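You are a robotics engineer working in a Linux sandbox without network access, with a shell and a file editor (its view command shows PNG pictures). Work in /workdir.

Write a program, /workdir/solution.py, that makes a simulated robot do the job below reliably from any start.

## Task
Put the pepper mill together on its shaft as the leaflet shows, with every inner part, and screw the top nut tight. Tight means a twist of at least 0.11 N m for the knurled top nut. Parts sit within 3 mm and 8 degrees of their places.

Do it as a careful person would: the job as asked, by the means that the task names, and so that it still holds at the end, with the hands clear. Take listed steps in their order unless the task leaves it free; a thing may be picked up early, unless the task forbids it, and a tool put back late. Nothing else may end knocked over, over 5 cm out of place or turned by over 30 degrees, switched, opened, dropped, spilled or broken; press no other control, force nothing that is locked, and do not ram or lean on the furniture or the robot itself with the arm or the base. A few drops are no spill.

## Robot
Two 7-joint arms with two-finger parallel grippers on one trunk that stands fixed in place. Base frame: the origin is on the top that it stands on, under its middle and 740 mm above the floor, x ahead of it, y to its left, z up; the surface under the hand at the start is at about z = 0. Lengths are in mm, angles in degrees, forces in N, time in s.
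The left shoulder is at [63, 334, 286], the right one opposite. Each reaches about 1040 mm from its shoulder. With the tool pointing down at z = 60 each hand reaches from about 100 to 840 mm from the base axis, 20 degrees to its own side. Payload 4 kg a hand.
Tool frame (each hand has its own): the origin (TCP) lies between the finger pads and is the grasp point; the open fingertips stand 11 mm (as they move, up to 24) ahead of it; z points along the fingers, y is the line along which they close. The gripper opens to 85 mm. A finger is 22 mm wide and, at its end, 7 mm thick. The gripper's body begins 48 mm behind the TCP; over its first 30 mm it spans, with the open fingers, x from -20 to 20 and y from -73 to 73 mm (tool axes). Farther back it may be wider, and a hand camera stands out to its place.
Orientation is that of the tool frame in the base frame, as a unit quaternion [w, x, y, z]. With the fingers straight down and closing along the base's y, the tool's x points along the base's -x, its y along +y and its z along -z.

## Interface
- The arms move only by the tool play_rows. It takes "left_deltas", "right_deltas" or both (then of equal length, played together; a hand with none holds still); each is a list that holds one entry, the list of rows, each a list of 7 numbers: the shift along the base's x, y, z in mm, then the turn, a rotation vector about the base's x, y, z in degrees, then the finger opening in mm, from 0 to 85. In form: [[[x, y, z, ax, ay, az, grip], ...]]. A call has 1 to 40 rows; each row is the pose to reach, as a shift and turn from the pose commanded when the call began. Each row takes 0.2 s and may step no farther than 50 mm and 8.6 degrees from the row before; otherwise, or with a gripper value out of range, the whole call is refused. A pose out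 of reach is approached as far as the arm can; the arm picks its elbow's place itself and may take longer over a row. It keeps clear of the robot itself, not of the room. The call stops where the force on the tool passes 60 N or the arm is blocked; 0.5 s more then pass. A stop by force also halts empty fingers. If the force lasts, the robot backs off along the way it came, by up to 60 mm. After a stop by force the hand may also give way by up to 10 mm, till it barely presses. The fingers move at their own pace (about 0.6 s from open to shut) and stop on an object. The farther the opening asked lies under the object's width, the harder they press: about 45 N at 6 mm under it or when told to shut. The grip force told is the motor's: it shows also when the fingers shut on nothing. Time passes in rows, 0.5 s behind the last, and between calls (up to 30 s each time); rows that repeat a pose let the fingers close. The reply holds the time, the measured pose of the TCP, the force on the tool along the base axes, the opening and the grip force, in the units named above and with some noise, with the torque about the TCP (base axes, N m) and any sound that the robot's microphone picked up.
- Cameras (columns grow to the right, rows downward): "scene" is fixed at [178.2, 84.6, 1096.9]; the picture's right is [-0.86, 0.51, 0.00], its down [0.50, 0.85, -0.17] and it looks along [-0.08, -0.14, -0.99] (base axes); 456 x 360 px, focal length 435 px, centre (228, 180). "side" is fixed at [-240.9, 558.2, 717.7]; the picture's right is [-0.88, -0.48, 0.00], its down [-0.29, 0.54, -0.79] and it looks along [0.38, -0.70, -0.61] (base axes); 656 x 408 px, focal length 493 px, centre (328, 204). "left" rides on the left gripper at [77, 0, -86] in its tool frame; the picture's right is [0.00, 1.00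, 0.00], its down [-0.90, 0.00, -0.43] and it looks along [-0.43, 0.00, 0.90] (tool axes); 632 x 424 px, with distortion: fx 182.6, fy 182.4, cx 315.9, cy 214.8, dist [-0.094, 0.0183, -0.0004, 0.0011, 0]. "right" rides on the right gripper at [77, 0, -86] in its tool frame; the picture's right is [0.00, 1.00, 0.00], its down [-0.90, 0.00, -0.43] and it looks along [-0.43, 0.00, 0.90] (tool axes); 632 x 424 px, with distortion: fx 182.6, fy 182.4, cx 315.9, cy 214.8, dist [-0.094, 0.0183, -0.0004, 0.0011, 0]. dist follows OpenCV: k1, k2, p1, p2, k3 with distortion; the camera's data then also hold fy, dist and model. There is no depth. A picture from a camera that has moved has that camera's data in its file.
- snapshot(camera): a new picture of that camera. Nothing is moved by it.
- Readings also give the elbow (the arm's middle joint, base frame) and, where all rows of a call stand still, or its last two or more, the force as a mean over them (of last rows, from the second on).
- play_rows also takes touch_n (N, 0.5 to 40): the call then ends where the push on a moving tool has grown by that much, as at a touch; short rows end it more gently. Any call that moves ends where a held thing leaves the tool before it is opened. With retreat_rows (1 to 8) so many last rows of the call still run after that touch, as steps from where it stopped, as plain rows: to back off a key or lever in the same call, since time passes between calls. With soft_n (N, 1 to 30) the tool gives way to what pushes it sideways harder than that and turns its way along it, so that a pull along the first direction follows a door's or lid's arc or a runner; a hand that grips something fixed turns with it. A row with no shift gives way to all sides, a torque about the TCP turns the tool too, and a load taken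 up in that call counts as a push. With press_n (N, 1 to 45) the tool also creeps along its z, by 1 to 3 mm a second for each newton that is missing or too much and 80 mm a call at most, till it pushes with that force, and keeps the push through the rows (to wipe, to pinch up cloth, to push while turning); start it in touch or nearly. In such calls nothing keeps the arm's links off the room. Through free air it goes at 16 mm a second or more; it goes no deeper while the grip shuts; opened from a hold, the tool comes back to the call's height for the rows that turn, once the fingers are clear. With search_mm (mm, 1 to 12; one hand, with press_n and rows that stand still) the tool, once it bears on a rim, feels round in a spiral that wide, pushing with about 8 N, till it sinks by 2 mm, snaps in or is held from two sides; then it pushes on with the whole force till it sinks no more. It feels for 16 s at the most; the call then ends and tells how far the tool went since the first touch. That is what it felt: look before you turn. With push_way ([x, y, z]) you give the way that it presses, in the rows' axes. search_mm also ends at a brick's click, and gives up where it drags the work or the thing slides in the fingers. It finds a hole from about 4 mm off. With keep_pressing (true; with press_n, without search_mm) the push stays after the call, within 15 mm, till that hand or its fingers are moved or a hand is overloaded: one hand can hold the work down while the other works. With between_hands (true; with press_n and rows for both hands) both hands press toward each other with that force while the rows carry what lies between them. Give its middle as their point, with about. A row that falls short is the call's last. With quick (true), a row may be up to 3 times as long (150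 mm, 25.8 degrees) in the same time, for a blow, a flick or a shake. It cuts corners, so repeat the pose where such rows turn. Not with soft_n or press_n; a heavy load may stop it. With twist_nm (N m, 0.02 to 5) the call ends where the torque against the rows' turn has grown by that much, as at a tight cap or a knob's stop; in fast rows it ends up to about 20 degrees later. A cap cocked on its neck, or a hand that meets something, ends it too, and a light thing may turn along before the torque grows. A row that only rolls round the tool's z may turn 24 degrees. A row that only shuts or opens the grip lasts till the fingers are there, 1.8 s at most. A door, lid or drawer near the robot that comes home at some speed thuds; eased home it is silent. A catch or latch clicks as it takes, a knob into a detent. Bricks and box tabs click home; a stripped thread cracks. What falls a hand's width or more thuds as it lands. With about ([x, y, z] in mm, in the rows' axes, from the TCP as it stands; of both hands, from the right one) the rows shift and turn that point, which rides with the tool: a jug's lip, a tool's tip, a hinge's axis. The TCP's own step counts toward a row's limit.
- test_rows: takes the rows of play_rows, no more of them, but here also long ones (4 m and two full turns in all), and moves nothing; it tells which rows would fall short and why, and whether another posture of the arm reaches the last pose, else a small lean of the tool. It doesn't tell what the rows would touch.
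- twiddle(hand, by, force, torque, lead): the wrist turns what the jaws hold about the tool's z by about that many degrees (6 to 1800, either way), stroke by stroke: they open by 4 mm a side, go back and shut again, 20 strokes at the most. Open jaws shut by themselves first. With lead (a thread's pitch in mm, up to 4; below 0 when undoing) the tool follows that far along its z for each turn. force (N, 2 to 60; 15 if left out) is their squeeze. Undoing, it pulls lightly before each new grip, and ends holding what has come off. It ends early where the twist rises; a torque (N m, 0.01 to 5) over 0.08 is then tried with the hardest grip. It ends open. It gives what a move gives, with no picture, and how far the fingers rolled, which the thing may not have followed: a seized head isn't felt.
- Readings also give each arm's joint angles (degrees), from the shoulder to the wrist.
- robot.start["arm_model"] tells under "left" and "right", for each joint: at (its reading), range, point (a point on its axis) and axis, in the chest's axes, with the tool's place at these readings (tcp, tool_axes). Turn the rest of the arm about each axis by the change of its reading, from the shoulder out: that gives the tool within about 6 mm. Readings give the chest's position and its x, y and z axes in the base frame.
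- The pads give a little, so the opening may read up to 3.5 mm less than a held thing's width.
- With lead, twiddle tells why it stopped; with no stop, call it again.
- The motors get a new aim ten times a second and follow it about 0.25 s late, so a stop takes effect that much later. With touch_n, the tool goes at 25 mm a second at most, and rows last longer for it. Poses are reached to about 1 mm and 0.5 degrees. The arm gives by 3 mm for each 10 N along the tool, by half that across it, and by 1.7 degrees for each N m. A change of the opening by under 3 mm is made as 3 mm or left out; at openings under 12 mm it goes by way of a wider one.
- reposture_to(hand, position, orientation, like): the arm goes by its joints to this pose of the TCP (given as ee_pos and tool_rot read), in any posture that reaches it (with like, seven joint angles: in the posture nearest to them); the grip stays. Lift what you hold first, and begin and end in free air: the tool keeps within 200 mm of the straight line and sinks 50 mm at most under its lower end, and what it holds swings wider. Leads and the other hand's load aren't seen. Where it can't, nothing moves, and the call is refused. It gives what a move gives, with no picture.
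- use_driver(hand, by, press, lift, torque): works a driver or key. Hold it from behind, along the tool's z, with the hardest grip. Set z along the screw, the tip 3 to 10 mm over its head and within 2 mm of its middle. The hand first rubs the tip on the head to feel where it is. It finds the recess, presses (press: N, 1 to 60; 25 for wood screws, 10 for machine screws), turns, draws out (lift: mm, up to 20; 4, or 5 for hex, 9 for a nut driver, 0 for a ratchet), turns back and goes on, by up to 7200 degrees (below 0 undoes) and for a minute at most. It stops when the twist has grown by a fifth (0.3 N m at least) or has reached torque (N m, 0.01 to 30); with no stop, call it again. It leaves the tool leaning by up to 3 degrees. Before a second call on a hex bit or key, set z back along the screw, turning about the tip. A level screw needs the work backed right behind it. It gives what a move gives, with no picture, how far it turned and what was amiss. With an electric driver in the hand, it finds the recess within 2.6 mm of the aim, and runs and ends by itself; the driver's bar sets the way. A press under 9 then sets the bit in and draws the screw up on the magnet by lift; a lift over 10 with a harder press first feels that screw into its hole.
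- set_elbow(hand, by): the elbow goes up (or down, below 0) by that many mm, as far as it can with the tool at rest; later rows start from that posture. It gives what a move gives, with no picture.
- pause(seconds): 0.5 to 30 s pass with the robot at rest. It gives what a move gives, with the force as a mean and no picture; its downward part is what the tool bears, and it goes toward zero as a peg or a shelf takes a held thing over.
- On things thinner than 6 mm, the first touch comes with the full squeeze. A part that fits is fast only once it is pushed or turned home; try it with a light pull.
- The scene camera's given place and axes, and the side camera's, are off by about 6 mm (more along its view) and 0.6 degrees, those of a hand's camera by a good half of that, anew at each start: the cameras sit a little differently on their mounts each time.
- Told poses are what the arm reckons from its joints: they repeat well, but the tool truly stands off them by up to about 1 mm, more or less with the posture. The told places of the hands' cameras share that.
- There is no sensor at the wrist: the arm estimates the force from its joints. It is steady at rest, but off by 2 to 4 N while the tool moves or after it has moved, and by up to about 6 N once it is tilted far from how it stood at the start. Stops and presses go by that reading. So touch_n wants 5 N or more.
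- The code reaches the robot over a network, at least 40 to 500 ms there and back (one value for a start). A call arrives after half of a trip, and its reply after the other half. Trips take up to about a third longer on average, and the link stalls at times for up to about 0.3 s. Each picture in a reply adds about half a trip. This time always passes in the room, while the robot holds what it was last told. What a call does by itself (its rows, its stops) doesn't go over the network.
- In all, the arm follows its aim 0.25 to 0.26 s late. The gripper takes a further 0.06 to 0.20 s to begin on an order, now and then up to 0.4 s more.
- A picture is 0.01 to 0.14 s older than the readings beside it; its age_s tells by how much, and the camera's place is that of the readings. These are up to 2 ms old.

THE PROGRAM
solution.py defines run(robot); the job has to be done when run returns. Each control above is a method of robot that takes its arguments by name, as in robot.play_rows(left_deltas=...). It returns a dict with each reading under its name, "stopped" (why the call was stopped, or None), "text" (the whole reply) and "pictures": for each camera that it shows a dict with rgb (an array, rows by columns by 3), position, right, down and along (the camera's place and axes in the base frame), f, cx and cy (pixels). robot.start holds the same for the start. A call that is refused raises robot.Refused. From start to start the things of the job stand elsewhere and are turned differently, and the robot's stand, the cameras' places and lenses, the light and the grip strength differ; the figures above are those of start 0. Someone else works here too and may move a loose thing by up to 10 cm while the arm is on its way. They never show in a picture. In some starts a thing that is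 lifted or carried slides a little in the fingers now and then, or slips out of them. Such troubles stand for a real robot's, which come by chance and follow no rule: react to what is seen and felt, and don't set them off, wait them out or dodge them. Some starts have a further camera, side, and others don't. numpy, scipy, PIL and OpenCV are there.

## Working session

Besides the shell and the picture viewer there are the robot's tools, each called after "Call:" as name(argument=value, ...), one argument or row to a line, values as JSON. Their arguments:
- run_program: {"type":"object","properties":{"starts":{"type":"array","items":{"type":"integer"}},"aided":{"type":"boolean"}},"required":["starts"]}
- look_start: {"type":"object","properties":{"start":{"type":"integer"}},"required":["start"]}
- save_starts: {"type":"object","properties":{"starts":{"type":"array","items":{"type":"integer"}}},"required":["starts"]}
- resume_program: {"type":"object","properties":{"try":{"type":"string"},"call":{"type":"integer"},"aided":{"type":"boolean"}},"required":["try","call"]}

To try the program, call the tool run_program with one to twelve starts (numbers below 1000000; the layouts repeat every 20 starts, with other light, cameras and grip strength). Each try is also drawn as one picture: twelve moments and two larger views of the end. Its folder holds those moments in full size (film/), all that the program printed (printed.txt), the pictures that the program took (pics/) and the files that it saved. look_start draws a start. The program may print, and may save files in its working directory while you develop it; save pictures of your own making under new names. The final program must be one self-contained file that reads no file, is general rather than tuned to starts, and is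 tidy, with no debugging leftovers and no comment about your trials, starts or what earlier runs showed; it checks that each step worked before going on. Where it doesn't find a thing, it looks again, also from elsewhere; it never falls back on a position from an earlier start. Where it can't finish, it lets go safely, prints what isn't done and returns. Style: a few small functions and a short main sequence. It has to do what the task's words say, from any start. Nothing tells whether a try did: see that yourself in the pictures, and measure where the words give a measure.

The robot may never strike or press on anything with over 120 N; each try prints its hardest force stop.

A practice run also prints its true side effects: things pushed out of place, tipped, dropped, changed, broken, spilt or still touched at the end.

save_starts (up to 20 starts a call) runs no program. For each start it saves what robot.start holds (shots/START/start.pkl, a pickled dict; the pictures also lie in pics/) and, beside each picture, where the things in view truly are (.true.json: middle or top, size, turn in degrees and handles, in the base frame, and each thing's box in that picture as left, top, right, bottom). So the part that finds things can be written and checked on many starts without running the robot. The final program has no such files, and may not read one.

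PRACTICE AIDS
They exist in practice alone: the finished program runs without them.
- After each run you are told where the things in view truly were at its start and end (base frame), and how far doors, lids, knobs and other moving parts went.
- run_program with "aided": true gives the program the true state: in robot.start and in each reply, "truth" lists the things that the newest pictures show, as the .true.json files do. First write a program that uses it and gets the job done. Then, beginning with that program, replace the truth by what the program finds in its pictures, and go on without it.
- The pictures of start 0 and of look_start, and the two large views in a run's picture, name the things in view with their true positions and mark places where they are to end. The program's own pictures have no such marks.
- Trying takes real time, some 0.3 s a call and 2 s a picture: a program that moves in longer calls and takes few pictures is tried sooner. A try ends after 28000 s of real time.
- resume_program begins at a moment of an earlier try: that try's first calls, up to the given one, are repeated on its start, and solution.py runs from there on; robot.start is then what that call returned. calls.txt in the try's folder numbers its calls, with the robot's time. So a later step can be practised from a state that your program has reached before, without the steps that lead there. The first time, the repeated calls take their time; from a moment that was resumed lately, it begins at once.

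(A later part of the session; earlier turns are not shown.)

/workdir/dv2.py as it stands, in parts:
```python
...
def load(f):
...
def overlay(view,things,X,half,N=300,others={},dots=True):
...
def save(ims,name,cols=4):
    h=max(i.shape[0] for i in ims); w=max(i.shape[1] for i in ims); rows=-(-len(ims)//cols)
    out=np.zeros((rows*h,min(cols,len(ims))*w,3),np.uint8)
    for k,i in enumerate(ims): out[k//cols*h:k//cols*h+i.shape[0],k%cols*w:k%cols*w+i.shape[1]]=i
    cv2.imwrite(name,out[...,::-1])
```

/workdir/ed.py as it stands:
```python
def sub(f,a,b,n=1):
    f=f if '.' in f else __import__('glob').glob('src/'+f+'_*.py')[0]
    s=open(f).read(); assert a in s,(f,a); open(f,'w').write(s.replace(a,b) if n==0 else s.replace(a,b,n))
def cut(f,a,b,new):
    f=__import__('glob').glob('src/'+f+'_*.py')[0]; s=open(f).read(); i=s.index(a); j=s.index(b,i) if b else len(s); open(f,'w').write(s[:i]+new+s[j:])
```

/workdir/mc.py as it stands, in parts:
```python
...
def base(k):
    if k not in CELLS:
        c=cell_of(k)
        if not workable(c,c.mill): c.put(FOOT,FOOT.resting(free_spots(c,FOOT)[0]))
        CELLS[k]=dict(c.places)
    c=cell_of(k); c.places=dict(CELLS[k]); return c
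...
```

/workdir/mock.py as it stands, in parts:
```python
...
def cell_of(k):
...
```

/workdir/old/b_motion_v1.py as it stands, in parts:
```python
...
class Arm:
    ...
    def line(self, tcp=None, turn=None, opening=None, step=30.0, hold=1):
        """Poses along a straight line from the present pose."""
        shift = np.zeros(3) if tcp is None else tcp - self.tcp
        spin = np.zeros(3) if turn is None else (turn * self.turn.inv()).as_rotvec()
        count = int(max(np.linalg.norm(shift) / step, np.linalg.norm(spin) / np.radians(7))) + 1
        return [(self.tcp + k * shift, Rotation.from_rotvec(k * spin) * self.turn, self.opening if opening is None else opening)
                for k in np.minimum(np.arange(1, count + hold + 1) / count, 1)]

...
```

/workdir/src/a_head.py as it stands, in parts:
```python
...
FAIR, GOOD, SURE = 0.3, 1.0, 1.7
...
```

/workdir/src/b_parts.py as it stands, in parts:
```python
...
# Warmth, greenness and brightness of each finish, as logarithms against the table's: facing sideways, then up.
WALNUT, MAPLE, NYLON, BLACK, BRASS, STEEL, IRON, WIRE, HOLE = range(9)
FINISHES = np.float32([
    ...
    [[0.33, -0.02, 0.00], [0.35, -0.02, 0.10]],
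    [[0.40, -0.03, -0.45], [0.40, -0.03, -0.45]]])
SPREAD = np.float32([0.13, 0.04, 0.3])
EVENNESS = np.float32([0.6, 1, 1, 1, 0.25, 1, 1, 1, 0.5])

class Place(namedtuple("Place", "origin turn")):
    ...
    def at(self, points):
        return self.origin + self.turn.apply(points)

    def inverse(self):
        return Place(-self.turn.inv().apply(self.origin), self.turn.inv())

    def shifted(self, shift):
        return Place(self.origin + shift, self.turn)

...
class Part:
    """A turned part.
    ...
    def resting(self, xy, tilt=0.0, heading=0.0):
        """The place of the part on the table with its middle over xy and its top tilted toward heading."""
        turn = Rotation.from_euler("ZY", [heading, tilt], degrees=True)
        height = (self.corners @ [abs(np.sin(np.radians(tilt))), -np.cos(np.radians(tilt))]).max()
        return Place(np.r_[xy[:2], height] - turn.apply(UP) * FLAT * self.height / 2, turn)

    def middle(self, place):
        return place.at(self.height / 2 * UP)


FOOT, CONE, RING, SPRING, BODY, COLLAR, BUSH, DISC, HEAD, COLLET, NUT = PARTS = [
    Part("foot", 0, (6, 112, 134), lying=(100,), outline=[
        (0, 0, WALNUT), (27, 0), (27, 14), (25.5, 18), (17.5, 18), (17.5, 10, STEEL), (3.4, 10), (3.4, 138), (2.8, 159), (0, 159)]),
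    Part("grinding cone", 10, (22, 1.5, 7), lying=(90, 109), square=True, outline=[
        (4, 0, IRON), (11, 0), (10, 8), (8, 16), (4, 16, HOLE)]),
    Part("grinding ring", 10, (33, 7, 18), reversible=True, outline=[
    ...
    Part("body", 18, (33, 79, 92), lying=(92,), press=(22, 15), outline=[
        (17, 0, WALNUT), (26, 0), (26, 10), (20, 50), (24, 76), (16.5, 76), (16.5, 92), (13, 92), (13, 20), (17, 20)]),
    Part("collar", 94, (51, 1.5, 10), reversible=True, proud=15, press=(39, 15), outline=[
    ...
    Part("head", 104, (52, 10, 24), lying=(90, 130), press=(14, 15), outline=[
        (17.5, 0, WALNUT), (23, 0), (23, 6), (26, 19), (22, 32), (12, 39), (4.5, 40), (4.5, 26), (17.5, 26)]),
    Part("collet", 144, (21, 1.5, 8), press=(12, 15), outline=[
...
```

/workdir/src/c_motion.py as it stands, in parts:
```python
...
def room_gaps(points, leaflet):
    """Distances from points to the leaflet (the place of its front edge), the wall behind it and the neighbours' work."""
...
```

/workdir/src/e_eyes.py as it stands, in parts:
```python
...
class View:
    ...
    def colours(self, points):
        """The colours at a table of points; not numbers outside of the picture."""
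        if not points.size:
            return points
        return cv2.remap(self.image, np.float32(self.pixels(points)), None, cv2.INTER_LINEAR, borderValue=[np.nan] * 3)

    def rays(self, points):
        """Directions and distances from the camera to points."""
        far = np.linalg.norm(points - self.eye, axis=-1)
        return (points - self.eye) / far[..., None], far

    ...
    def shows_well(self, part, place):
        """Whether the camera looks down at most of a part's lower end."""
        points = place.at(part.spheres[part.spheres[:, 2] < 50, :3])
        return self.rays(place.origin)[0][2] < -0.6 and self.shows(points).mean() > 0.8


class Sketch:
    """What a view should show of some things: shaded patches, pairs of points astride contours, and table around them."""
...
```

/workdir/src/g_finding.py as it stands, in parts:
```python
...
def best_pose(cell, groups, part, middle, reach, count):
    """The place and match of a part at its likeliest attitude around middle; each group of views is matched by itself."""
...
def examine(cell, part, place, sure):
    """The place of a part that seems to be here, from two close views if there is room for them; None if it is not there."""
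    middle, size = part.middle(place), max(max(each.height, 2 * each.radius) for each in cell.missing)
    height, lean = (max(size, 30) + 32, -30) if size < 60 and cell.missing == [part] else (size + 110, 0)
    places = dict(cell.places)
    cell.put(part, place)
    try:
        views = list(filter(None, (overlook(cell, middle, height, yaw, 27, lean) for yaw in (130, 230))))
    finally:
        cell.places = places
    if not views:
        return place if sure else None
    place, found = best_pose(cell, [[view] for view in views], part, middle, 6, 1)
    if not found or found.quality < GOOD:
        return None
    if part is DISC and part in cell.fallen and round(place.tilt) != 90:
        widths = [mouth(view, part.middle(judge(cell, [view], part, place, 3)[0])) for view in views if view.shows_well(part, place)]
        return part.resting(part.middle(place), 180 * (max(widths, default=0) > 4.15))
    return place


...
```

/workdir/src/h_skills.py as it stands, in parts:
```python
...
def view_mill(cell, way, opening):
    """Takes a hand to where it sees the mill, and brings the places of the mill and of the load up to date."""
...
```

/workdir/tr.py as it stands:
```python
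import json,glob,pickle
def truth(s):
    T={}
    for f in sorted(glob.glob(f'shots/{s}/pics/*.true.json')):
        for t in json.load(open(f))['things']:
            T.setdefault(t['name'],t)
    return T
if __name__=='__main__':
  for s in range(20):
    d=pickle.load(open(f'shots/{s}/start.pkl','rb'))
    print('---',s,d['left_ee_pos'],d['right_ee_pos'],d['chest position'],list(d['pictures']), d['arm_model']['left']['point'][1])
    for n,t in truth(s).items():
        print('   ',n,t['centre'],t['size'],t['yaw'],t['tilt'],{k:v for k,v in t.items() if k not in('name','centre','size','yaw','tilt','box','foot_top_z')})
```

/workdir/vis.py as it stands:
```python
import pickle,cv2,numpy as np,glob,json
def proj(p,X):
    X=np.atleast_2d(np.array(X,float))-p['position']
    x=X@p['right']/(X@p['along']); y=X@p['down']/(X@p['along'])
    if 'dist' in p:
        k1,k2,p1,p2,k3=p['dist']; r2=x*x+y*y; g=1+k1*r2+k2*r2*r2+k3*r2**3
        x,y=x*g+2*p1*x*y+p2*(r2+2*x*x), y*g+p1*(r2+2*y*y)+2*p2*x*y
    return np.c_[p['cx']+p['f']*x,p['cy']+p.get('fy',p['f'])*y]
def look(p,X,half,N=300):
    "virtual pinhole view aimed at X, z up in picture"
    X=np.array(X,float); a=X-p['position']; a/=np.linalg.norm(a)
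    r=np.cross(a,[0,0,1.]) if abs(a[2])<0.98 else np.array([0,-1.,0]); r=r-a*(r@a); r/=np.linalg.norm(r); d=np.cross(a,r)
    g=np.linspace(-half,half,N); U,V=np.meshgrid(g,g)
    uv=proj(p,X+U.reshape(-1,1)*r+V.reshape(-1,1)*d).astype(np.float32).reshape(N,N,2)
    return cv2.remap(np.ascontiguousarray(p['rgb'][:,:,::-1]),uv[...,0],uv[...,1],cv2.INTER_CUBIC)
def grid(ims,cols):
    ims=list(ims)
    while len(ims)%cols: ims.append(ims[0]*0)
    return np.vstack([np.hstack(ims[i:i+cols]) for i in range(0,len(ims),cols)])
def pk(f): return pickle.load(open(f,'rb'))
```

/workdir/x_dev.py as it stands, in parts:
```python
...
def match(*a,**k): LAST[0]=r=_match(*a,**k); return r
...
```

Call:
run_program(
  starts=[55,49,53,50,44,43],
  aided=true,
)

```text
start 55: the program ran to its end; ended at 1107 s after 478 calls; force stops 0; side effects: none; picture: runs/036_start55/film.png
truly, at the start (base frame, mm): pepper mill foot middle [211.0, 62.0, 80.0], turned -105.0 degrees; grinding cone middle [272.0, -1.0, 8.0], turned 10.0 degrees; grinding ring middle [310.0, -244.0, 9.0], turned -118.0 degrees; mill spring middle [292.0, -36.0, 9.0], turned -7.0 degrees; mill body middle [140.0, -93.0, 46.0], turned -92.0 degrees; maple collar middle [29.0, 101.0, 5.0], turned -178.0 degrees; guide bush middle [204.0, -118.0, 9.0], turned 81.0 degrees; drive disc middle [75.0, 42.0, 5.0], turned 12.0 degrees; mill head middle [175.0, 302.0, 20.0], turned -44.0 degrees; brass collet middle [-14.0, -161.0, 4.0], turned 65.0 degrees; knurled top nut middle [162.0, -224.0, 9.0], turned 23.0 degrees; leaflet middle [480.0, 141.0, 133.0], turned -84.0 degrees
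truly, at the end (base frame, mm): pepper mill foot middle [214.0, 61.0, 80.0], turned 87.0 degrees; grinding cone middle [214.0, 61.0, 18.0], turned 1.0 degrees; grinding ring middle [213.0, 61.0, 19.0], turned -52.0 degrees; mill spring middle [214.0, 61.0, 35.0], turned 20.0 degrees; mill body middle [213.0, 61.0, 64.0], turned -51.0 degrees; maple collar middle [213.0, 61.0, 99.0], turned 118.0 degrees; guide bush middle [214.0, 61.0, 109.0], turned 92.0 degrees; drive disc middle [214.0, 62.0, 122.0], turned -90.0 degrees; mill head middle [213.0, 61.0, 124.0], turned 28.0 degrees; brass collet middle [213.0, 61.0, 148.0], turned 154.0 degrees; knurled top nut middle [214.0, 61.0, 161.0], turned 33.0 degrees; walnut spindle middle [260.0, 555.0, 57.0], turned 90.0 degrees; padauk handle middle [210.0, -690.0, 40.0], turned 90.0 degrees; boxwood handle middle [210.0, -780.0, 40.0], turned 90.0 degrees; drilled spindle block middle [260.0, 630.0, 10.0], turned -90.0 degrees; blackwood handle middle [300.0, -690.0, 40.0], turned 90.0 degrees
The mill is together and its top nut is tight.

start 49: the program ran to its end; ended at 996 s after 445 calls; force stops 0; side effects: none; picture: runs/036_start49/film.png
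truly, at the start (base frame, mm): pepper mill foot middle [104.0, -8.0, 80.0], turned 133.0 degrees; grinding cone middle [285.0, 57.0, 8.0], turned -68.0 degrees; grinding ring middle [0.0, 130.0, 9.0], turned -124.0 degrees; mill spring middle [228.0, 54.0, 9.0], turned -19.0 degrees; mill body middle [235.0, -57.0, 46.0], turned 36.0 degrees; maple collar middle [309.0, 254.0, 5.0], turned -36.0 degrees; guide bush middle [256.0, -175.0, 9.0], turned -2.0 degrees; drive disc middle [210.0, 434.0, 5.0], turned 146.0 degrees; mill head middle [201.0, 309.0, 20.0], turned -132.0 degrees; brass collet middle [37.0, -174.0, 4.0], turned 179.0 degrees; knurled top nut middle [81.0, -163.0, 9.0], turned 101.0 degrees; leaflet middle [497.0, 45.0, 133.0], turned -90.0 degrees
truly, at the end (base frame, mm): pepper mill foot middle [154.0, 13.0, 80.0], turned 86.0 degrees; grinding cone middle [154.0, 13.0, 18.0], turned -2.0 degrees; grinding ring middle [154.0, 13.0, 19.0], turned 155.0 degrees; mill spring middle [155.0, 13.0, 35.0], turned -44.0 degrees; mill body middle [154.0, 13.0, 64.0], turned 11.0 degrees; maple collar middle [154.0, 13.0, 99.0], turned -2.0 degrees; guide bush middle [154.0, 13.0, 109.0], turned -27.0 degrees; drive disc middle [154.0, 13.0, 123.0], turned 86.0 degrees; mill head middle [154.0, 13.0, 124.0], turned -179.0 degrees; brass collet middle [154.0, 13.0, 148.0], turned -115.0 degrees; knurled top nut middle [154.0, 13.0, 161.0], turned 105.0 degrees; walnut spindle middle [260.0, 655.0, 57.0], turned 90.0 degrees; walnut spindle middle [260.0, 605.0, 57.0], turned 90.0 degrees; walnut spindle middle [260.0, 555.0, 57.0], turned 90.0 degrees; padauk handle middle [210.0, -690.0, 40.0], turned 90.0 degrees; acorn finial middle [140.0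, 645.0, 12.0], turned 90.0 degrees
The mill is together and its top nut is tight.

start 53: the program ran to its end; ended at 1101 s after 426 calls; force stops 0; side effects: none; picture: runs/036_start53/film.png
truly, at the start (base frame, mm): pepper mill foot middle [323.0, -95.0, 80.0], turned -57.0 degrees; grinding cone middle [151.0, 35.0, 8.0], turned -175.0 degrees; grinding ring middle [292.0, 38.0, 9.0], turned -46.0 degrees; mill spring middle [347.0, 118.0, 9.0], turned 142.0 degrees; mill body middle [169.0, -93.0, 46.0], turned 125.0 degrees; maple collar middle [160.0, 329.0, 5.0], turned 86.0 degrees; guide bush middle [156.0, 101.0, 9.0], turned 98.0 degrees; drive disc middle [370.0, 176.0, 5.0], turned 121.0 degrees; mill head middle [168.0, 240.0, 20.0], turned 123.0 degrees; brass collet middle [200.0, -182.0, 4.0], turned 46.0 degrees; knurled top nut middle [67.0, -251.0, 9.0], turned -49.0 degrees; leaflet middle [517.0, 12.0, 133.0], turned -93.0 degrees
truly, at the end (base frame, mm): pepper mill foot middle [325.0, -92.0, 80.0], turned -64.0 degrees; grinding cone middle [325.0, -92.0, 18.0], turned -155.0 degrees; grinding ring middle [325.0, -91.0, 19.0], turned -18.0 degrees; mill spring middle [325.0, -91.0, 35.0], turned 82.0 degrees; mill body middle [325.0, -92.0, 64.0], turned 152.0 degrees; maple collar middle [326.0, -92.0, 99.0], turned 52.0 degrees; guide bush middle [326.0, -92.0, 109.0], turned 66.0 degrees; drive disc middle [325.0, -92.0, 122.0], turned 118.0 degrees; mill head middle [326.0, -92.0, 124.0], turned 77.0 degrees; knurled top nut middle [325.0, -92.0, 161.0], turned -78.0 degrees; walnut spindle middle [260.0, 605.0, 57.0], turned 90.0 degrees; walnut spindle middle [260.0, 655.0, 57.0], turned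 90.0 degrees; walnut spindle middle [260.0, 555.0, 57.0], turned 90.0 degrees; padauk handle middle [210.0, -690.0, 40.0], turned 90.0 degrees; acorn finial middle [70.0, 645.0, 12.0], turned 90.0 degrees; acorn finial middle [70.0, 590.0, 12.0], turned 90.0 degrees
The mill is together and its top nut is tight.

start 50: the program ran to its end; ended at 1082 s after 471 calls; force stops 0; side effects: none; picture: runs/036_start50/film.png
truly, at the start (base frame, mm): pepper mill foot middle [216.0, 270.0, 80.0], turned 69.0 degrees; grinding cone middle [187.0, -28.0, 8.0], turned 107.0 degrees; grinding ring middle [192.0, -256.0, 9.0], turned -60.0 degrees; mill spring middle [210.0, -72.0, 9.0], turned 78.0 degrees; mill body middle [296.0, -207.0, 46.0], turned 108.0 degrees; maple collar middle [80.0, 204.0, 5.0], turned -34.0 degrees; guide bush middle [161.0, -85.0, 9.0], turned -164.0 degrees; drive disc middle [218.0, 76.0, 5.0], turned 44.0 degrees; mill head middle [140.0, 50.0, 20.0], turned 154.0 degrees; brass collet middle [341.0, -69.0, 4.0], turned -11.0 degrees; knurled top nut middle [172.0, -137.0, 9.0], turned -64.0 degrees; leaflet middle [494.0, -43.0, 133.0], turned -86.0 degrees
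truly, at the end (base frame, mm): pepper mill foot middle [232.0, -2.0, 80.0], turned 77.0 degrees; grinding cone middle [232.0, -2.0, 18.0], turned -12.0 degrees; grinding ring middle [232.0, -2.0, 19.0], turned -109.0 degrees; mill spring middle [233.0, -2.0, 35.0], turned 125.0 degrees; mill body middle [232.0, -2.0, 64.0], turned 99.0 degrees; maple collar middle [232.0, -2.0, 99.0], turned 62.0 degrees; guide bush middle [232.0, -2.0, 109.0], turned -44.0 degrees; drive disc middle [232.0, -2.0, 122.0], turned 79.0 degrees; mill head middle [232.0, -2.0, 124.0], turned -166.0 degrees; brass collet middle [232.0, -1.0, 148.0], turned 61.0 degrees; knurled top nut middle [232.0, -2.0, 161.0], turned 37.0 degrees; walnut spindle middle [260.0, 655.0, 57.0], turned 90.0 degrees; walnut spindle middle [260.0, 605.0, 57.0], turned 90.0 degrees; walnut spindle middle [260.0, 555.0, 57.0], turned 90.0 degrees; acorn finial middle [140.0, 595.0, 12.0], turned 90.0 degrees; acorn finial middle [70.0, 595.0, 12.0], turned 90.0 degrees
The mill is together and its top nut is tight.

start 44: the program ran to its end; ended at 1480 s after 598 calls; force stops 0; side effects: none; picture: runs/036_start44/film.png
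truly, at the start (base frame, mm): pepper mill foot middle [254.0, -192.0, 80.0], turned 162.0 degrees; grinding cone middle [113.0, 49.0, 8.0], turned -36.0 degrees; grinding ring middle [333.0, -320.0, 9.0], turned 136.0 degrees; mill spring middle [274.0, 369.0, 9.0], turned -81.0 degrees; mill body middle [236.0, -86.0, 46.0], turned -117.0 degrees; maple collar middle [293.0, 38.0, 5.0], turned -116.0 degrees; guide bush middle [131.0, -129.0, 9.0], turned 47.0 degrees; drive disc middle [141.0, 306.0, 5.0], turned 44.0 degrees; mill head middle [94.0, 175.0, 20.0], turned -92.0 degrees; brass collet middle [181.0, -14.0, 4.0], turned 110.0 degrees; knurled top nut middle [320.0, -172.0, 9.0], turned 19.0 degrees; leaflet middle [467.0, -61.0, 133.0], turned -90.0 degrees; blackwood handle middle [300.0, -690.0, 40.0], turned 90.0 degrees; padauk handle middle [210.0, -690.0, 40.0], turned 90.0 degrees; purpleheart handle middle [300.0, -780.0, 40.0], turned 90.0 degrees
truly, at the end (base frame, mm): pepper mill foot middle [258.0, -196.0, 80.0], turned 34.0 degrees; grinding cone middle [258.0, -197.0, 18.0], turned -56.0 degrees; grinding ring middle [258.0, -196.0, 19.0], turned 145.0 degrees; mill spring middle [259.0, -196.0, 35.0], turned 88.0 degrees; mill body middle [259.0, -196.0, 64.0], turned -168.0 degrees; maple collar middle [259.0, -196.0, 99.0], turned -139.0 degrees; guide bush middle [258.0, -196.0, 110.0], turned 25.0 degrees; drive disc middle [258.0, -196.0, 123.0], turned 30.0 degrees; mill head middle [376.0, 252.0, 20.0], turned -57.0 degrees; brass collet middle [181.0, -14.0, 4.0], turned 110.0 degrees; knurled top nut middle [320.0, -172.0, 9.0], turned 19.0 degrees; walnut spindle middle [260.0, 605.0, 57.0], turned 90.0 degrees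; walnut spindle middle [260.0, 555.0, 57.0], turned 90.0 degrees; padauk handle middle [210.0, -690.0, 40.0], turned 90.0 degrees; acorn finial middle [140.0, 590.0, 12.0], turned 90.0 degrees; acorn finial middle [140.0, 535.0, 12.0], turned 90.0 degrees
Trouble: the grinding ring slipped out of the fingers
Trouble: the head slipped out of the fingers
Trouble: not found: head
Trouble: not found: head
Trouble: not found: head
Not done: fitting the head, fitting the collet, screwing the top nut tight

start 43: the program ran to its end; ended at 1239 s after 533 calls; force stops 0; side effects: none; picture: runs/036_start43/film.png
truly, at the start (base frame, mm): pepper mill foot middle [308.0, -213.0, 80.0], turned -57.0 degrees; grinding cone middle [247.0, 93.0, 8.0], turned 99.0 degrees; grinding ring middle [48.0, 187.0, 9.0], turned -152.0 degrees; mill spring middle [94.0, 246.0, 9.0], turned 153.0 degrees; mill body middle [198.0, -133.0, 46.0], turned 170.0 degrees; maple collar middle [153.0, 358.0, 5.0], turned 148.0 degrees; guide bush middle [281.0, -290.0, 9.0], turned -8.0 degrees; drive disc middle [309.0, -85.0, 5.0], turned 24.0 degrees; mill head middle [94.0, -16.0, 20.0], turned -26.0 degrees; brass collet middle [134.0, -282.0, 4.0], turned -128.0 degrees; knurled top nut middle [81.0, -163.0, 9.0], turned 60.0 degrees; leaflet middle [486.0, -48.0, 133.0], turned -97.0 degrees; blackwood handle middle [300.0, -690.0, 40.0], turned 90.0 degrees; padauk handle middle [210.0, -690.0, 40.0], turned 90.0 degrees; purpleheart handle middle [300.0, -780.0, 40.0], turned 90.0 degrees
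truly, at the end (base frame, mm): pepper mill foot middle [307.0, -212.0, 80.0], turned -72.0 degrees; grinding cone middle [308.0, -212.0, 18.0], turned -162.0 degrees; grinding ring middle [307.0, -211.0, 19.0], turned 132.0 degrees; mill body middle [307.0, -211.0, 64.0], turned 79.0 degrees; maple collar middle [307.0, -211.0, 99.0], turned 147.0 degrees; guide bush middle [307.0, -211.0, 109.0], turned -19.0 degrees; drive disc middle [307.0, -211.0, 122.0], turned -72.0 degrees; mill head middle [307.0, -211.0, 124.0], turned -72.0 degrees; brass collet middle [307.0, -211.0, 148.0], turned 136.0 degrees; knurled top nut middle [307.0, -212.0, 161.0], turned 173.0 degrees; walnut spindle middle [260.0, 555.0, 57.0], turned 90.0 degrees; padauk handle middle [210.0, -690.0, 40.0], turned 90.0 degrees; boxwood handle middle [210.0, -780.0, 40.0], turned 90.0 degrees; drilled spindle block middle [260.0, 630.0, 10.0], turned -90.0 degrees; blackwood handle middle [300.0, -690.0, 40.0], turned 90.0 degrees
Trouble: the spring slipped out of the fingers
The mill is together and its top nut is tight.
```

```bash
cd /workdir; cat lg.sh tb.sh; grep -n "head" runs/036_start44/log.txt | cut -c1-260 | tail -30; ls runs/036_start44 | tail -60 | tr '\n' ' '
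```

```text
# sh lg.sh run start [from] [to]
awk -v a=${3:-0} -v b=${4:-99999} '$1+0>=a && $1+0<=b' runs/$1_start$2/log.txt | grep -v "reposture\|changed by as much" | cut -c1-${W:-200} | uniq -f2
# troubles of a run: sh tb.sh RUN start...
r=$1; shift; for s in "$@"; do echo == $s; sh lg.sh $r $s | grep -E "TROUBLE|examine|search|LAY|stopped|reach|mouth|END" | grep -v "twist at the wrist" | sed -E 's/array//; s/ +/ /g' | cut -c1-${C:-170}; done
6: 119.2 c42 surveyed {'body': [-0.2, -0.8], 'foot': [-0.2, -0.5], 'head': [0.1, 0.6], 'collar': [0.5, -0.7], 'bush': [0.3, -0.6], 'disc': [0.3, 0.8], 'ring': [-0.1, 0.1], 'cone': [0.7, 0.6], 'collet': [0.5, -0.6], 'nut': [0.8, 0.2], 'spring': [0.3, 0.9]} miss
121: 804.3 c349 take head right score 15 lean 0 at [ 94.1 175.6   0. ] tilt 0 -> fit
122: 826.4 c355   follow head moved [ 0.3 -0.7] err [ 0.5 -0.2] q 3.03
123: 829.5 c357   follow head moved [-0.4  0.1] err [ 0. -0.] q 2.97
127: 845.9 c366 TROUBLE in view_mill : the head slipped out of the fingers
128: 845.9 c366 search ['head'] [ 254.9 -152.4  174.8]
129: 875.3 c380 examine head [358.3 244.6  26. ] tilt 90 -> None q 0.21 [head true [376. 252.  20.] z0 tilt 180 yaw -57]
132: 948.0 c405 examine head [377.7 252.2  40. ] tilt 180 -> None q -0.04 [head true [376. 252.  20.] z0 tilt 180 yaw -57]
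135:1067.2 c449 examine head [376.6 252.2  40. ] tilt 180 -> None q -0.03 [head true [376. 252.  20.] z0 tilt 180 yaw -57]
136:1067.2 c449 TROUBLE in search : not found: head
137:1067.2 c449 search ['head'] [ 254.9 -152.4  174.8]
138:1139.4 c475 examine head [376.4 250.9  40. ] tilt 180 -> None q -0.12 [head true [376. 252.  20.] z0 tilt 180 yaw -57]
143:1270.5 c522 examine head [376.8 252.2  40. ] tilt 180 -> None q -0.14 [head true [376. 252.  20.] z0 tilt 180 yaw -57]
144:1270.5 c522 TROUBLE in search : not found: head
145:1270.5 c522 search ['head'] [ 254.9 -152.4  174.8]
148:1347.1 c550 examine head [376.1 250.7  40. ] tilt 180 -> None q -0.01 [head true [376. 252.  20.] z0 tilt 180 yaw -57]
152:1470.5 c595 examine head [376.8 252.2  40. ] tilt 180 -> None q -0.03 [head true [376. 252.  20.] z0 tilt 180 yaw -57]
153:1470.5 c595 TROUBLE in search : not found: head
163:1479.7 c598 [head true [376. 252.  20.] z0 tilt 180 yaw -57]
v0956_sweep.pkl v0963_sweep.pkl v0968_sweep.pkl v0978_sweep.pkl v0986_sweep.pkl v0989_sweep.pkl v1001_sweep.pkl v1008_sweep.pkl v1016_sweep.pkl v1027_sweep.pkl v1035_sweep.pkl v1042_sweep.pkl v1057_examine.pkl v1067_examine.pkl v1075_search.pkl v1077_search.pkl v1081_search.pkl v1087_search.pkl v1092_search.pkl v1106_search.pkl v1110_search.pkl v1119_examine.pkl v1139_examine.pkl v1147_sweep.pkl v1154_sweep.pkl v1159_sweep.pkl v1175_sweep.pkl v1183_sweep.pkl v1190_sweep.pkl v1202_sweep.pkl v1214_sweep.pkl v1218_sweep.pkl v1230_sweep.pkl v1239_sweep.pkl v1245_sweep.pkl v1260_examine.pkl v1270_examine.pkl v1279_search.pkl v1282_search.pkl v1286_search.pkl v1293_search.pkl v1298_search.pkl v1313_search.pkl v1316_search.pkl v1327_examine.pkl v1347_examine.pkl v1355_sweep.pkl v1362_sweep.pkl v1367_sweep.pkl v1383_sweep.pkl v1391_sweep.pkl v1398_sweep.pkl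 v1409_sweep.pkl v1421_sweep.pkl v1426_sweep.pkl v1436_sweep.pkl v1444_sweep.pkl v1447_sweep.pkl v1461_examine.pkl v1470_examine.pkl 
```

```bash
cd /workdir && cat dv2.py; sh lg.sh 036 44 800 960
```

```text
import pickle,sys,time,glob,os,numpy as np
exec(''.join(open(f).read() for f in ['src/a_head.py','src/b_parts.py','src/c_motion.py','src/d_cell.py','src/e_eyes.py','src/f_plans.py','src/g_finding.py']+sorted(glob.glob('src/h_*.py'))))
from vis import pk,grid,look as zoom
np.set_printoptions(suppress=True,precision=2,linewidth=170)
BY={p.name:p for p in PARTS}
def PL(p): return Place(p[0],Rotation.from_quat(p[1]))
def load(f):
    d=pickle.load(open(f,'rb')); d['picture']['rgb']=cv2.imdecode(d['picture']['rgb'],1)
    v=View(d['picture'],d['blockers'],d['mount']); v.d=d; v.f=f
    v.places={BY[n]:PL(p) for n,p in d['places'].items()}
    v.true={}
    for t in d['truth'] or []:
        for part in PARTS:
            if t['name'].split()[-1]==part.name.split()[-1] and abs(t['centre'][1])<480: v.true[part]=t
    return v
def overlay(view,things,X,half,N=300,others={},dots=True):
    p=dict(view.picture); p['position']=view.eye; p['right'],p['down'],p['along']=view.axes.T
    im=zoom(p,X,half,N)[...,::-1]; im=np.ascontiguousarray((255*(im/255.)**0.7).astype(np.uint8)); a=unit(X-view.eye)
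    if not things or not dots: return im
    sk=Sketch(view,things,others,True)
    r=np.cross(a,[0,0,1.]) if abs(a[2])<0.98 else np.array([0,-1.,0]); r=r-a*(r@a); r/=np.linalg.norm(r); d=np.cross(a,r)
    P=(sk.pairs[0]+sk.pairs[1])/2-view.eye; P=P/(P@a)[:,None]*np.linalg.norm(X-view.eye)
    for u,v in np.c_[P@r,P@d]/half*(N-1)/2+(N-1)/2: cv2.circle(im,(int(u*16),int(v*16)),10,(0,255,0),-1,cv2.LINE_AA,4)
    return im
class Robot:
    class Refused(Exception): pass
    def __init__(s,k): s.start=pickle.load(open(f'shots/{k%20}/start.pkl','rb'))
def save(ims,name,cols=4):
    h=max(i.shape[0] for i in ims); w=max(i.shape[1] for i in ims); rows=-(-len(ims)//cols)
    out=np.zeros((rows*h,min(cols,len(ims))*w,3),np.uint8)
    for k,i in enumerate(ims): out[k//cols*h:k//cols*h+i.shape[0],k%cols*w:k%cols*w+i.shape[1]]=i
    cv2.imwrite(name,out[...,::-1])
 804.3 c349   felt disc 118.1 seat 118
 804.3 c349 checked disc [disc true [ 258. -195.  123.] z118 tilt 0 yaw 31 old] [foot true [ 258. -195.   80.] z0 tilt 0 yaw 34 old]
 804.3 c349 take head right score 15 lean 0 at [ 94.1 175.6   0. ] tilt 0 -> fit
 826.4 c355   follow head moved [ 0.3 -0.7] err [ 0.5 -0.2] q 3.03
 829.5 c357   follow head moved [-0.4  0.1] err [ 0. -0.] q 2.97
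 840.1 c363   grasp 52 reads 53.2 41.7 True
 840.1 c364   carry from level 2
 845.9 c366   sound ['heard: thud']
 845.9 c366 TROUBLE in view_mill : the head slipped out of the fingers
 845.9 c366 search ['head'] [ 254.9 -152.4  174.8]
 875.3 c380 examine head [358.3 244.6  26. ] tilt 90 -> None q 0.21 [head true [376. 252.  20.] z0 tilt 180 yaw -57]
 948.0 c405 examine head [377.7 252.2  40. ] tilt 180 -> None q -0.04 [head true [376. 252.  20.] z0 tilt 180 yaw -57]
```

```bash
cd /workdir && ls runs/036_start44 | grep -E "v08[4-9]|v09[0-4]" | tr '\n' ' '; cat > t.py <<'E'
from dv2 import *
R='runs/036_start44/'
fs=sorted(glob.glob(R+'v*examine.pkl'))[-8:]
ims=[]
for f in fs[:4]:
    v=load(f); pl=HEAD.resting([376,252],180)
    ims.append(overlay(v,{},HEAD.middle(pl),50,dots=False))
    m=match([v],{HEAD:pl},4)
    print(f,v.eye,v.shows_well(HEAD,pl),m)
for f in fs[:4]:
    v=load(f); ims.append(overlay(v,{HEAD:pl},HEAD.middle(pl),50))
save(ims,'a.png')
print(v.d['leaflet'])
E
python3 t.py
```

```text
v0840_take.pkl v0851_search.pkl v0853_search.pkl v0866_examine.pkl v0875_examine.pkl v0883_search.pkl v0888_search.pkl v0896_search.pkl v0911_search.pkl v0914_search.pkl v0925_examine.pkl v0948_examine.pkl runs/036_start44/v1119_examine.pkl [396.29 225.18  89.36] True Match(shift=array([-0.53, -1.01,  0.  ]), score=np.float64(14553.44874518138), quality=np.float64(0.9423881961536157))
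runs/036_start44/v1139_examine.pkl [392.23 265.77  81.63] True Match(shift=array([1.1 , 0.09, 0.  ]), score=np.float64(2634.3016382073774), quality=np.float64(0.12915218752077254))
runs/036_start44/v1260_examine.pkl [386.82 234.92  82.33] True Match(shift=array([-0.71, -0.53,  0.  ]), score=np.float64(9622.608647612418), quality=np.float64(0.4775792530392405))
runs/036_start44/v1270_examine.pkl [392.14 267.75  81.65] True Match(shift=array([1.01, 0.  , 0.  ]), score=np.float64(2832.672662081296), quality=np.float64(0.13830864945130783))
(array([372., -54.,   0.]), array([ 0.  ,  0.  , -0.01,  1.  ]))
```

View /workdir/a.png

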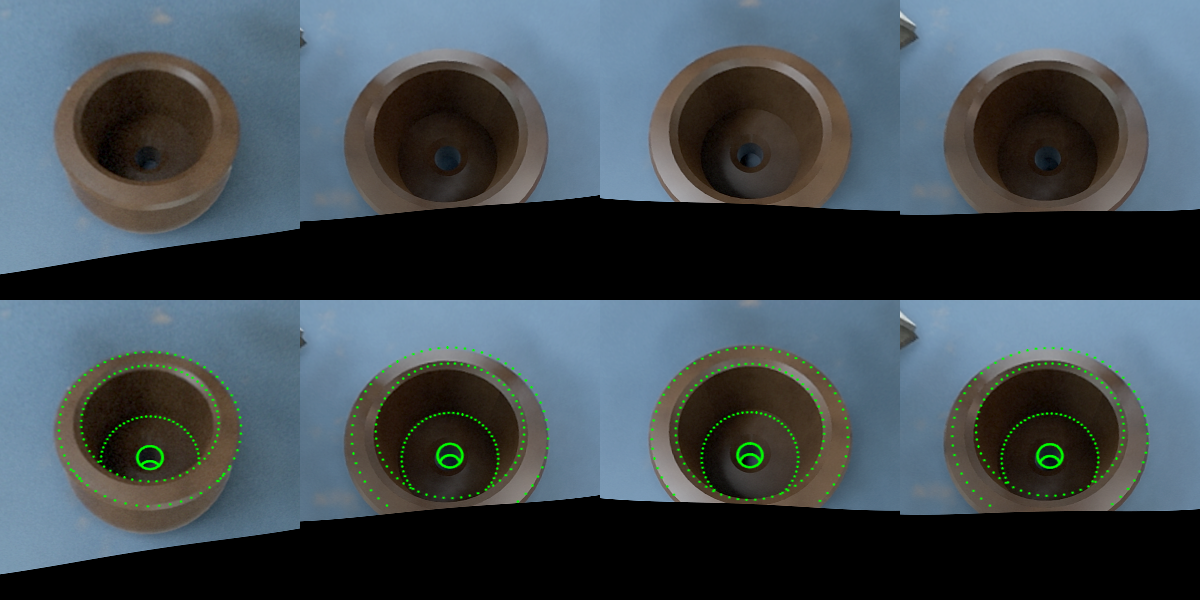

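```bash
cd /workdir && cat > t.py <<'E'
from dv2 import *
R='runs/036_start44/'
fs=sorted(glob.glob(R+'v*.pkl'))
pl=HEAD.resting([376,252],180)
for f in fs:
    if int(os.path.basename(f)[1:5])<850 or int(os.path.basename(f)[1:5])>1150: continue
    v=load(f)
    if not v.shows_well(HEAD,pl): continue
    m=match([v],{HEAD:pl},4)
    sk=Sketch(v,{HEAD:pl.shifted(m.shift)},{},True)
    col=v.colours(sk.points[None])[0]; loc=pl.shifted(m.shift).inverse().at(sk.points)
    inner=(np.hypot(*loc[:,:2].T)<17.7)&(loc[:,2]<27)&(loc[:,2]>0.5)
    print(os.path.basename(f),'dist %.0f q %.2f'%(v.rays(pl.origin)[1],m.quality),'inner',np.nanmean(col[inner],0),np.nanstd(col[inner],0),'outer',np.nanmean(col[~inner],0),np.nanstd(col[~inner],0))
E
python3 t.py
```

```text
v0866_examine.pkl dist 47 q 0.45 inner [ 1.06 -0.04 -1.44] [0.19 0.03 0.43] outer [ 0.78 -0.04 -0.65] [0.3  0.02 0.57]
v0875_examine.pkl dist 47 q 0.13 inner [ 1.08 -0.05 -1.75] [0.16 0.04 0.32] outer [ 0.64 -0.04 -0.74] [0.26 0.02 0.48]
v0883_search.pkl dist 369 q 1.78 inner [ 1.16 -0.03 -1.22] [0.15 0.02 0.27] outer [ 0.72 -0.07 -0.5 ] [0.2  0.02 0.26]
v0925_examine.pkl dist 60 q 0.90 inner [ 1.07 -0.05 -1.43] [0.16 0.05 0.42] outer [ 0.84 -0.05 -0.52] [0.19 0.03 0.39]
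v0948_examine.pkl dist 48 q 0.25 inner [ 1.07 -0.06 -1.77] [0.15 0.04 0.31] outer [ 0.66 -0.05 -0.75] [0.25 0.02 0.49]
v0956_sweep.pkl dist 331 q 1.94 inner [ 1.16 -0.03 -1.23] [0.15 0.02 0.28] outer [ 0.83 -0.07 -0.53] [0.18 0.02 0.21]
v0963_sweep.pkl dist 465 q 1.97 inner [ 1.17 -0.04 -1.23] [0.17 0.02 0.31] outer [ 0.73 -0.08 -0.55] [0.21 0.02 0.2 ]
v0978_sweep.pkl dist 323 q 1.95 inner [ 1.17 -0.05 -1.31] [0.14 0.03 0.28] outer [ 0.8  -0.07 -0.56] [0.22 0.02 0.2 ]
v0986_sweep.pkl dist 274 q 2.13 inner [ 1.07 -0.05 -1.4 ] [0.21 0.03 0.4 ] outer [ 0.8  -0.07 -0.64] [0.17 0.02 0.36]
v1001_sweep.pkl dist 423 q 2.25 inner [ 1.21 -0.02 -1.2 ] [0.1  0.03 0.22] outer [ 0.76 -0.07 -0.55] [0.25 0.02 0.19]
v1008_sweep.pkl dist 507 q 2.19 inner [ 1.12 -0.05 -1.06] [0.16 0.03 0.28] outer [ 0.7  -0.07 -0.52] [0.23 0.02 0.18]
v1057_examine.pkl dist 46 q 0.43 inner [ 1.05 -0.05 -1.44] [0.19 0.03 0.42] outer [ 0.77 -0.04 -0.65] [0.32 0.03 0.56]
v1067_examine.pkl dist 48 q 0.22 inner [ 1.12 -0.05 -1.74] [0.16 0.04 0.34] outer [ 0.66 -0.05 -0.74] [0.25 0.02 0.49]
v1081_search.pkl dist 368 q 1.98 inner [ 1.21 -0.03 -1.24] [0.13 0.03 0.26] outer [ 0.77 -0.07 -0.54] [0.2  0.02 0.18]
v1110_search.pkl dist 445 q 2.45 inner [ 1.19 -0.03 -1.3 ] [0.1  0.04 0.33] outer [ 0.78 -0.07 -0.61] [0.22 0.02 0.22]
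v1119_examine.pkl dist 60 q 0.94 inner [ 1.09 -0.05 -1.42] [0.14 0.05 0.43] outer [ 0.82 -0.05 -0.51] [0.21 0.02 0.39]
v1139_examine.pkl dist 47 q 0.13 inner [ 1.08 -0.05 -1.72] [0.17 0.04 0.35] outer [ 0.62 -0.04 -0.76] [0.28 0.03 0.48]
v1147_sweep.pkl dist 332 q 1.98 inner [ 1.16 -0.04 -1.21] [0.15 0.02 0.26] outer [ 0.82 -0.07 -0.52] [0.19 0.02 0.2 ]
```

```bash
cd /workdir && python3 - <<'E'
from ed import *
sub('b','WALNUT, MAPLE, NYLON, BLACK, BRASS, STEEL, IRON, WIRE, HOLE = range(9)','WALNUT, MAPLE, NYLON, BLACK, BRASS, STEEL, IRON, WIRE, HOLE, CAVITY = range(10)')
sub('b','''    [[0.40, -0.03, -0.45], [0.40, -0.03, -0.45]]])''','''    [[0.40, -0.03, -0.45], [0.40, -0.03, -0.45]],
    [[1.08, -0.04, -1.40], [1.08, -0.04, -1.40]]])''')
sub('b','0.25, 1, 1, 1, 0.5])','0.25, 1, 1, 1, 0.5, 0.5])')
sub('b','(4.5, 40), (4.5, 26), (17.5, 26)]','(4.5, 40), (4.5, 26, CAVITY), (17.5, 26)]')
sub('g','if size < 60 and cell.missing == [part]','if size < 40 and cell.missing == [part]')
sub('g','''    place, found = best_pose(cell, [[view] for view in views], part, middle, 6, 1)
    if not found or found.quality < GOOD:
        return None
''','''    guess, (place, found) = place, best_pose(cell, [[view] for view in views], part, middle, 6, 1)
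    if not found or found.quality < GOOD:
        return guess if sure and cell.vain_searches else None
''')
E
python3 t.py | cut -c1-40 | paste - - -; cat mock.py mc3.py
```

```text
v0866_examine.pkl dist 47 q 2.47 inner [	v0875_examine.pkl dist 47 q 2.54 inner [	v0883_search.pkl dist 369 q 2.78 inner [
v0925_examine.pkl dist 60 q 2.58 inner [	v0948_examine.pkl dist 48 q 2.62 inner [	v0956_sweep.pkl dist 331 q 3.08 inner [ 
v0963_sweep.pkl dist 465 q 2.79 inner [ 	v0978_sweep.pkl dist 323 q 3.12 inner [ 	v0986_sweep.pkl dist 274 q 3.07 inner [ 
v1001_sweep.pkl dist 423 q 3.13 inner [ 	v1008_sweep.pkl dist 507 q 2.78 inner [ 	v1057_examine.pkl dist 46 q 2.38 inner [
v1067_examine.pkl dist 48 q 2.63 inner [	v1081_search.pkl dist 368 q 2.97 inner [	v1110_search.pkl dist 445 q 3.31 inner [
v1119_examine.pkl dist 60 q 2.60 inner [	v1139_examine.pkl dist 47 q 2.59 inner [	v1147_sweep.pkl dist 332 q 3.05 inner [ 
from dv2 import *
from tr import truth
def cell_of(k):
    c=Cell(Robot(k)); T=list(truth(k).values()); c.leaflet=None
    for t in T:
        if t['name']=='leaflet':
            R=Rotation.from_euler('z',t['yaw']+90,degrees=True); c.leaflet=Place(np.r_[t['centre'][:2],0]-R.apply([96,0,0]),R)
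        for part in PARTS:
            if t['name'].split()[-1]==part.name.split()[-1] and abs(t['centre'][1])<480: c.places[part]=part.resting(np.array(t['centre'],float))
    if c.leaflet is None:
        R=Rotation.from_euler('z',175,degrees=True); c.leaflet=Place(np.array([-255,90,0])-R.apply([96,0,0]),R)
    for p in PARTS: c.places.setdefault(p,p.resting([-400,-400.]))
    c.edges=np.array([[1.,0,-300],[-1,0,-450]] if k%20==16 else [[1.,0,-700],[-1,0,-50]])
    for a in c.arms: c.state[a.name+'_joint angles']=a.rest
    return c
# how low can shifts be carried
from mc import *
def level_of(c,g):
    arm,load=g.way.arm,g.load; c.forget(load.part)
    if load.goal is None: way,lowest=fitting_ways(arm,load,c.mill,STROKE if load.part.square else 0)[0],0
    else: way,lowest=putting_way(arm,load,g.way.postures[0],free_spots(c,load.part)),3
    if way is None: return 'NONE'
    lv=next((l for l in (3,2,1,0) if arm.straight(g.way.postures[l],way.postures[min(l,lowest)],load)),None)
    return lv,round(np.linalg.norm((way.path[0]-g.way.path[0])[:2])),round(np.degrees((way.turn*g.way.turn.inv()).magnitude()))
seed,n=int(sys.argv[1]),int(sys.argv[2]); R=np.random.default_rng(seed)
for _ in range(n):
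    k=int(R.integers(20)); i=int(R.integers(1,11)); c=base(k); p=PARTS[i]
    if c.places[p].origin[0]<-390: continue
    src=c.places[p].origin; u=R.choice([0,R.random(),1]); src=src+u*(c.mill-src)
    tilt=R.choice([0,*p.lying[-1:],*([] if p.reversible or p is BODY else [180])]) if p is not COLLAR else 0
    for _ in range(50):
        xy=src+R.normal(size=3)*FLAT*(80 if tilt%180 else 45); heading=R.uniform(0,360)
        c,p,pl=case(k,i,xy,tilt,heading); S=pl.at(p.spheres[:,:3])
        if cylinder_gaps(S,c.obstacles()+[a.chain.base for a in c.arms]).min()>3 and room_gaps(S,c.leaflet).min()>3 and c.inland(xy)>p.radius: break
    else: continue
    c.put(p,pl); t=time.time()
    try: g=next_grip(c); print(k,p.name.split()[-1],tilt,'goal',g.load.goal,'level',level_of(c,g),'%.0fs'%(time.time()-t),flush=True)
    except Trouble as e: print('FAIL')
```

```bash
cd /workdir && cat > t.py <<'E'
from dv2 import *
R=np.random.default_rng(0)
fs=sorted(glob.glob('runs/03[56]_start*/v*_approach.pkl')+glob.glob('runs/03[56]_start*/v*view_mill.pkl'))
B2=Part("body",18,(33,79,92),outline=[(17,0,WALNUT),(26,0),(26,10),(20,50),(24,76),(16.5,76),(16.5,92),(13,92,CAVITY),(13,20),(17,20)])
out=[]
for f in R.permutation(fs)[:300]:
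    v=load(f)
    if BODY not in v.places or v.d['stack']>4 or BODY not in v.true: continue
    pl=BODY.resting(np.array(v.true[BODY]['centre'],float))
    if not v.shows_well(BODY,pl) or v.rays(pl.origin)[1]>220: continue
    a,b=match([v],{BODY:pl},4),match([v],{B2:pl},4)
    out.append([v.rays(pl.origin)[1],a.quality,b.quality,np.linalg.norm(a.shift),np.linalg.norm(b.shift)])
print(np.array(out).round(2)[:25]); print(np.mean(out,0))
E
python3 t.py; cat mc.py
```

```text
[[211.32   2.5    2.51   0.79   0.79]
 [192.88   2.1    2.42   1.98   1.04]
 [205.26   2.83   2.83   0.63   0.63]
 [199.38   3.21   3.21   0.96   0.96]
 [199.52   3.24   3.24   1.21   1.21]
 [178.05   2.04   2.66   1.63   1.5 ]]
[197.74   2.65   2.81   1.2    1.02]
# Monte Carlo of recovery planning: python3 mc.py seed n
from mock import *
CELLS={}
def base(k):
    if k not in CELLS:
        c=cell_of(k)
        if not workable(c,c.mill): c.put(FOOT,FOOT.resting(free_spots(c,FOOT)[0]))
        CELLS[k]=dict(c.places)
    c=cell_of(k); c.places=dict(CELLS[k]); return c
def case(k,i,xy,tilt,heading):
    c=base(k)
    for p in PARTS[1:i]: c.stack_up(p)
    c.places.pop(PARTS[i],None); return c,PARTS[i],PARTS[i].resting(xy,tilt,heading)
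if __name__=='__main__':
  seed,n=int(sys.argv[1]),int(sys.argv[2]); R=np.random.default_rng(seed)
  for _ in range(n):
    k=int(R.integers(20)); i=int(R.integers(1,11)); c=base(k); p=PARTS[i]
    if c.places[p].origin[0]<-390: continue
    src=c.places[p].origin; u=R.choice([0,0,R.random(),1]); src=src+u*(c.mill-src)
    tilt=R.choice([0,*p.lying[-1:],*([] if p.reversible or p is BODY else [180])]) if p is not COLLAR else 0
    for _ in range(50):
        xy=src+R.normal(size=3)*FLAT*(80 if tilt%180 else 45); heading=R.uniform(0,360)
        c,p,pl=case(k,i,xy,tilt,heading); S=pl.at(p.spheres[:,:3])
        if cylinder_gaps(S,c.obstacles()+[a.chain.base for a in c.arms]).min()>3 and room_gaps(S,c.leaflet).min()>3 and c.inland(xy)>p.radius: break
    else: continue
    c.put(p,pl); t=time.time(); size=max(p.height,2*p.radius); h,lean=(max(size,30)+32,-30) if size<60 else (size+110,0)
    v=next((j for j,st in enumerate(((27,lean),(27,lean+30),(-70,45),(100,0))) if outlooks(c,c.arms,xy,h,130,*st)),None)
    try: g=next_grip(c); r='ok %s %.0f'%(g.load.goal,g.way.score)
    except Trouble as e: r='FAIL'
    near=sorted((round(float(cylinder_gaps(S,[o]).min()-3)),nm) for nm,o in [('base',a.chain.base) for a in c.arms]+[('post',POST[0])]+[(q.name.split()[-1],(*w.origin[:2],q.radius,0,q.height)) for q,w in c.places.items() if q is not p and q not in c.stack[1:]])[:2]
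    print(k,i,p.name.split()[-1],xy[:2].round().astype(int).tolist(),tilt,round(heading),'view',v,r,near,'leaf %.0f'%room_gaps(S,c.leaflet).min(),'%.0fs'%(time.time()-t),flush=True)
```

```bash
cd /workdir && python3 - <<'E'
from ed import *
sub('b','(16.5, 92), (13, 92), (13, 20)','(16.5, 92), (13, 92, CAVITY), (13, 20)')
E
cat > t.py <<'E'
from mock import *
im=np.full((900,1100,3),255,np.uint8); P=lambda p:(int(550-p[1]),int(560-p[0]))
gaps=[];post=[];base=[];leaf=[]
for k in range(20):
    c=cell_of(k); ps=[(p,q.origin) for p,q in c.places.items() if q.origin[0]>-390]
    for p,o in ps:
        cv2.circle(im,P(o),4 if p is not FOOT else 8,(255,0,0) if p is FOOT else (0,150,0) if p in(BODY,HEAD) else (0,0,0) if k!=16 else (200,0,200),-1)
    gaps.append(min(np.linalg.norm(a-b)-p.radius-q.radius for p,a in ps for q,b in ps if p is not q))
    post.append(min(np.linalg.norm(a)-p.radius for p,a in ps)); base.append(min(np.linalg.norm(a[:2]-arm.chain.base[:2])-p.radius for p,a in ps for arm in c.arms))
    leaf.append(min(room_gaps(a,c.leaflet)-p.radius for p,a in ps))
    cv2.line(im,P(c.leaflet.at([0,210,0])),P(c.leaflet.at([0,-210,0])),(0,0,255),1)
for o,r in (((0,0),52),((60,330),48),((60,-330),48)): cv2.circle(im,P(o),r,(100,100,100),2)
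print(*[np.sort(x).round().astype(int) for x in (gaps,post,base,leaf)],sep='\n')
cv2.imwrite('a.png',im[...,::-1])
E
python3 t.py
```

```text
[22 23 24 27 29 30 32 32 34 35 36 36 36 37 38 38 39 43 44 50]
[ 67  67  69  71  73  77  79  84  98 101 107 112 115 117 123 129 138 139 141 144]
[ 69  70  71  72  75  76  77  84  90  90  92  92  97 102 105 109 113 117 132 147]
[22 28 28 29 33 36 37 39 40 45 46 48 49 50 51 55 55 61 78 85]
```

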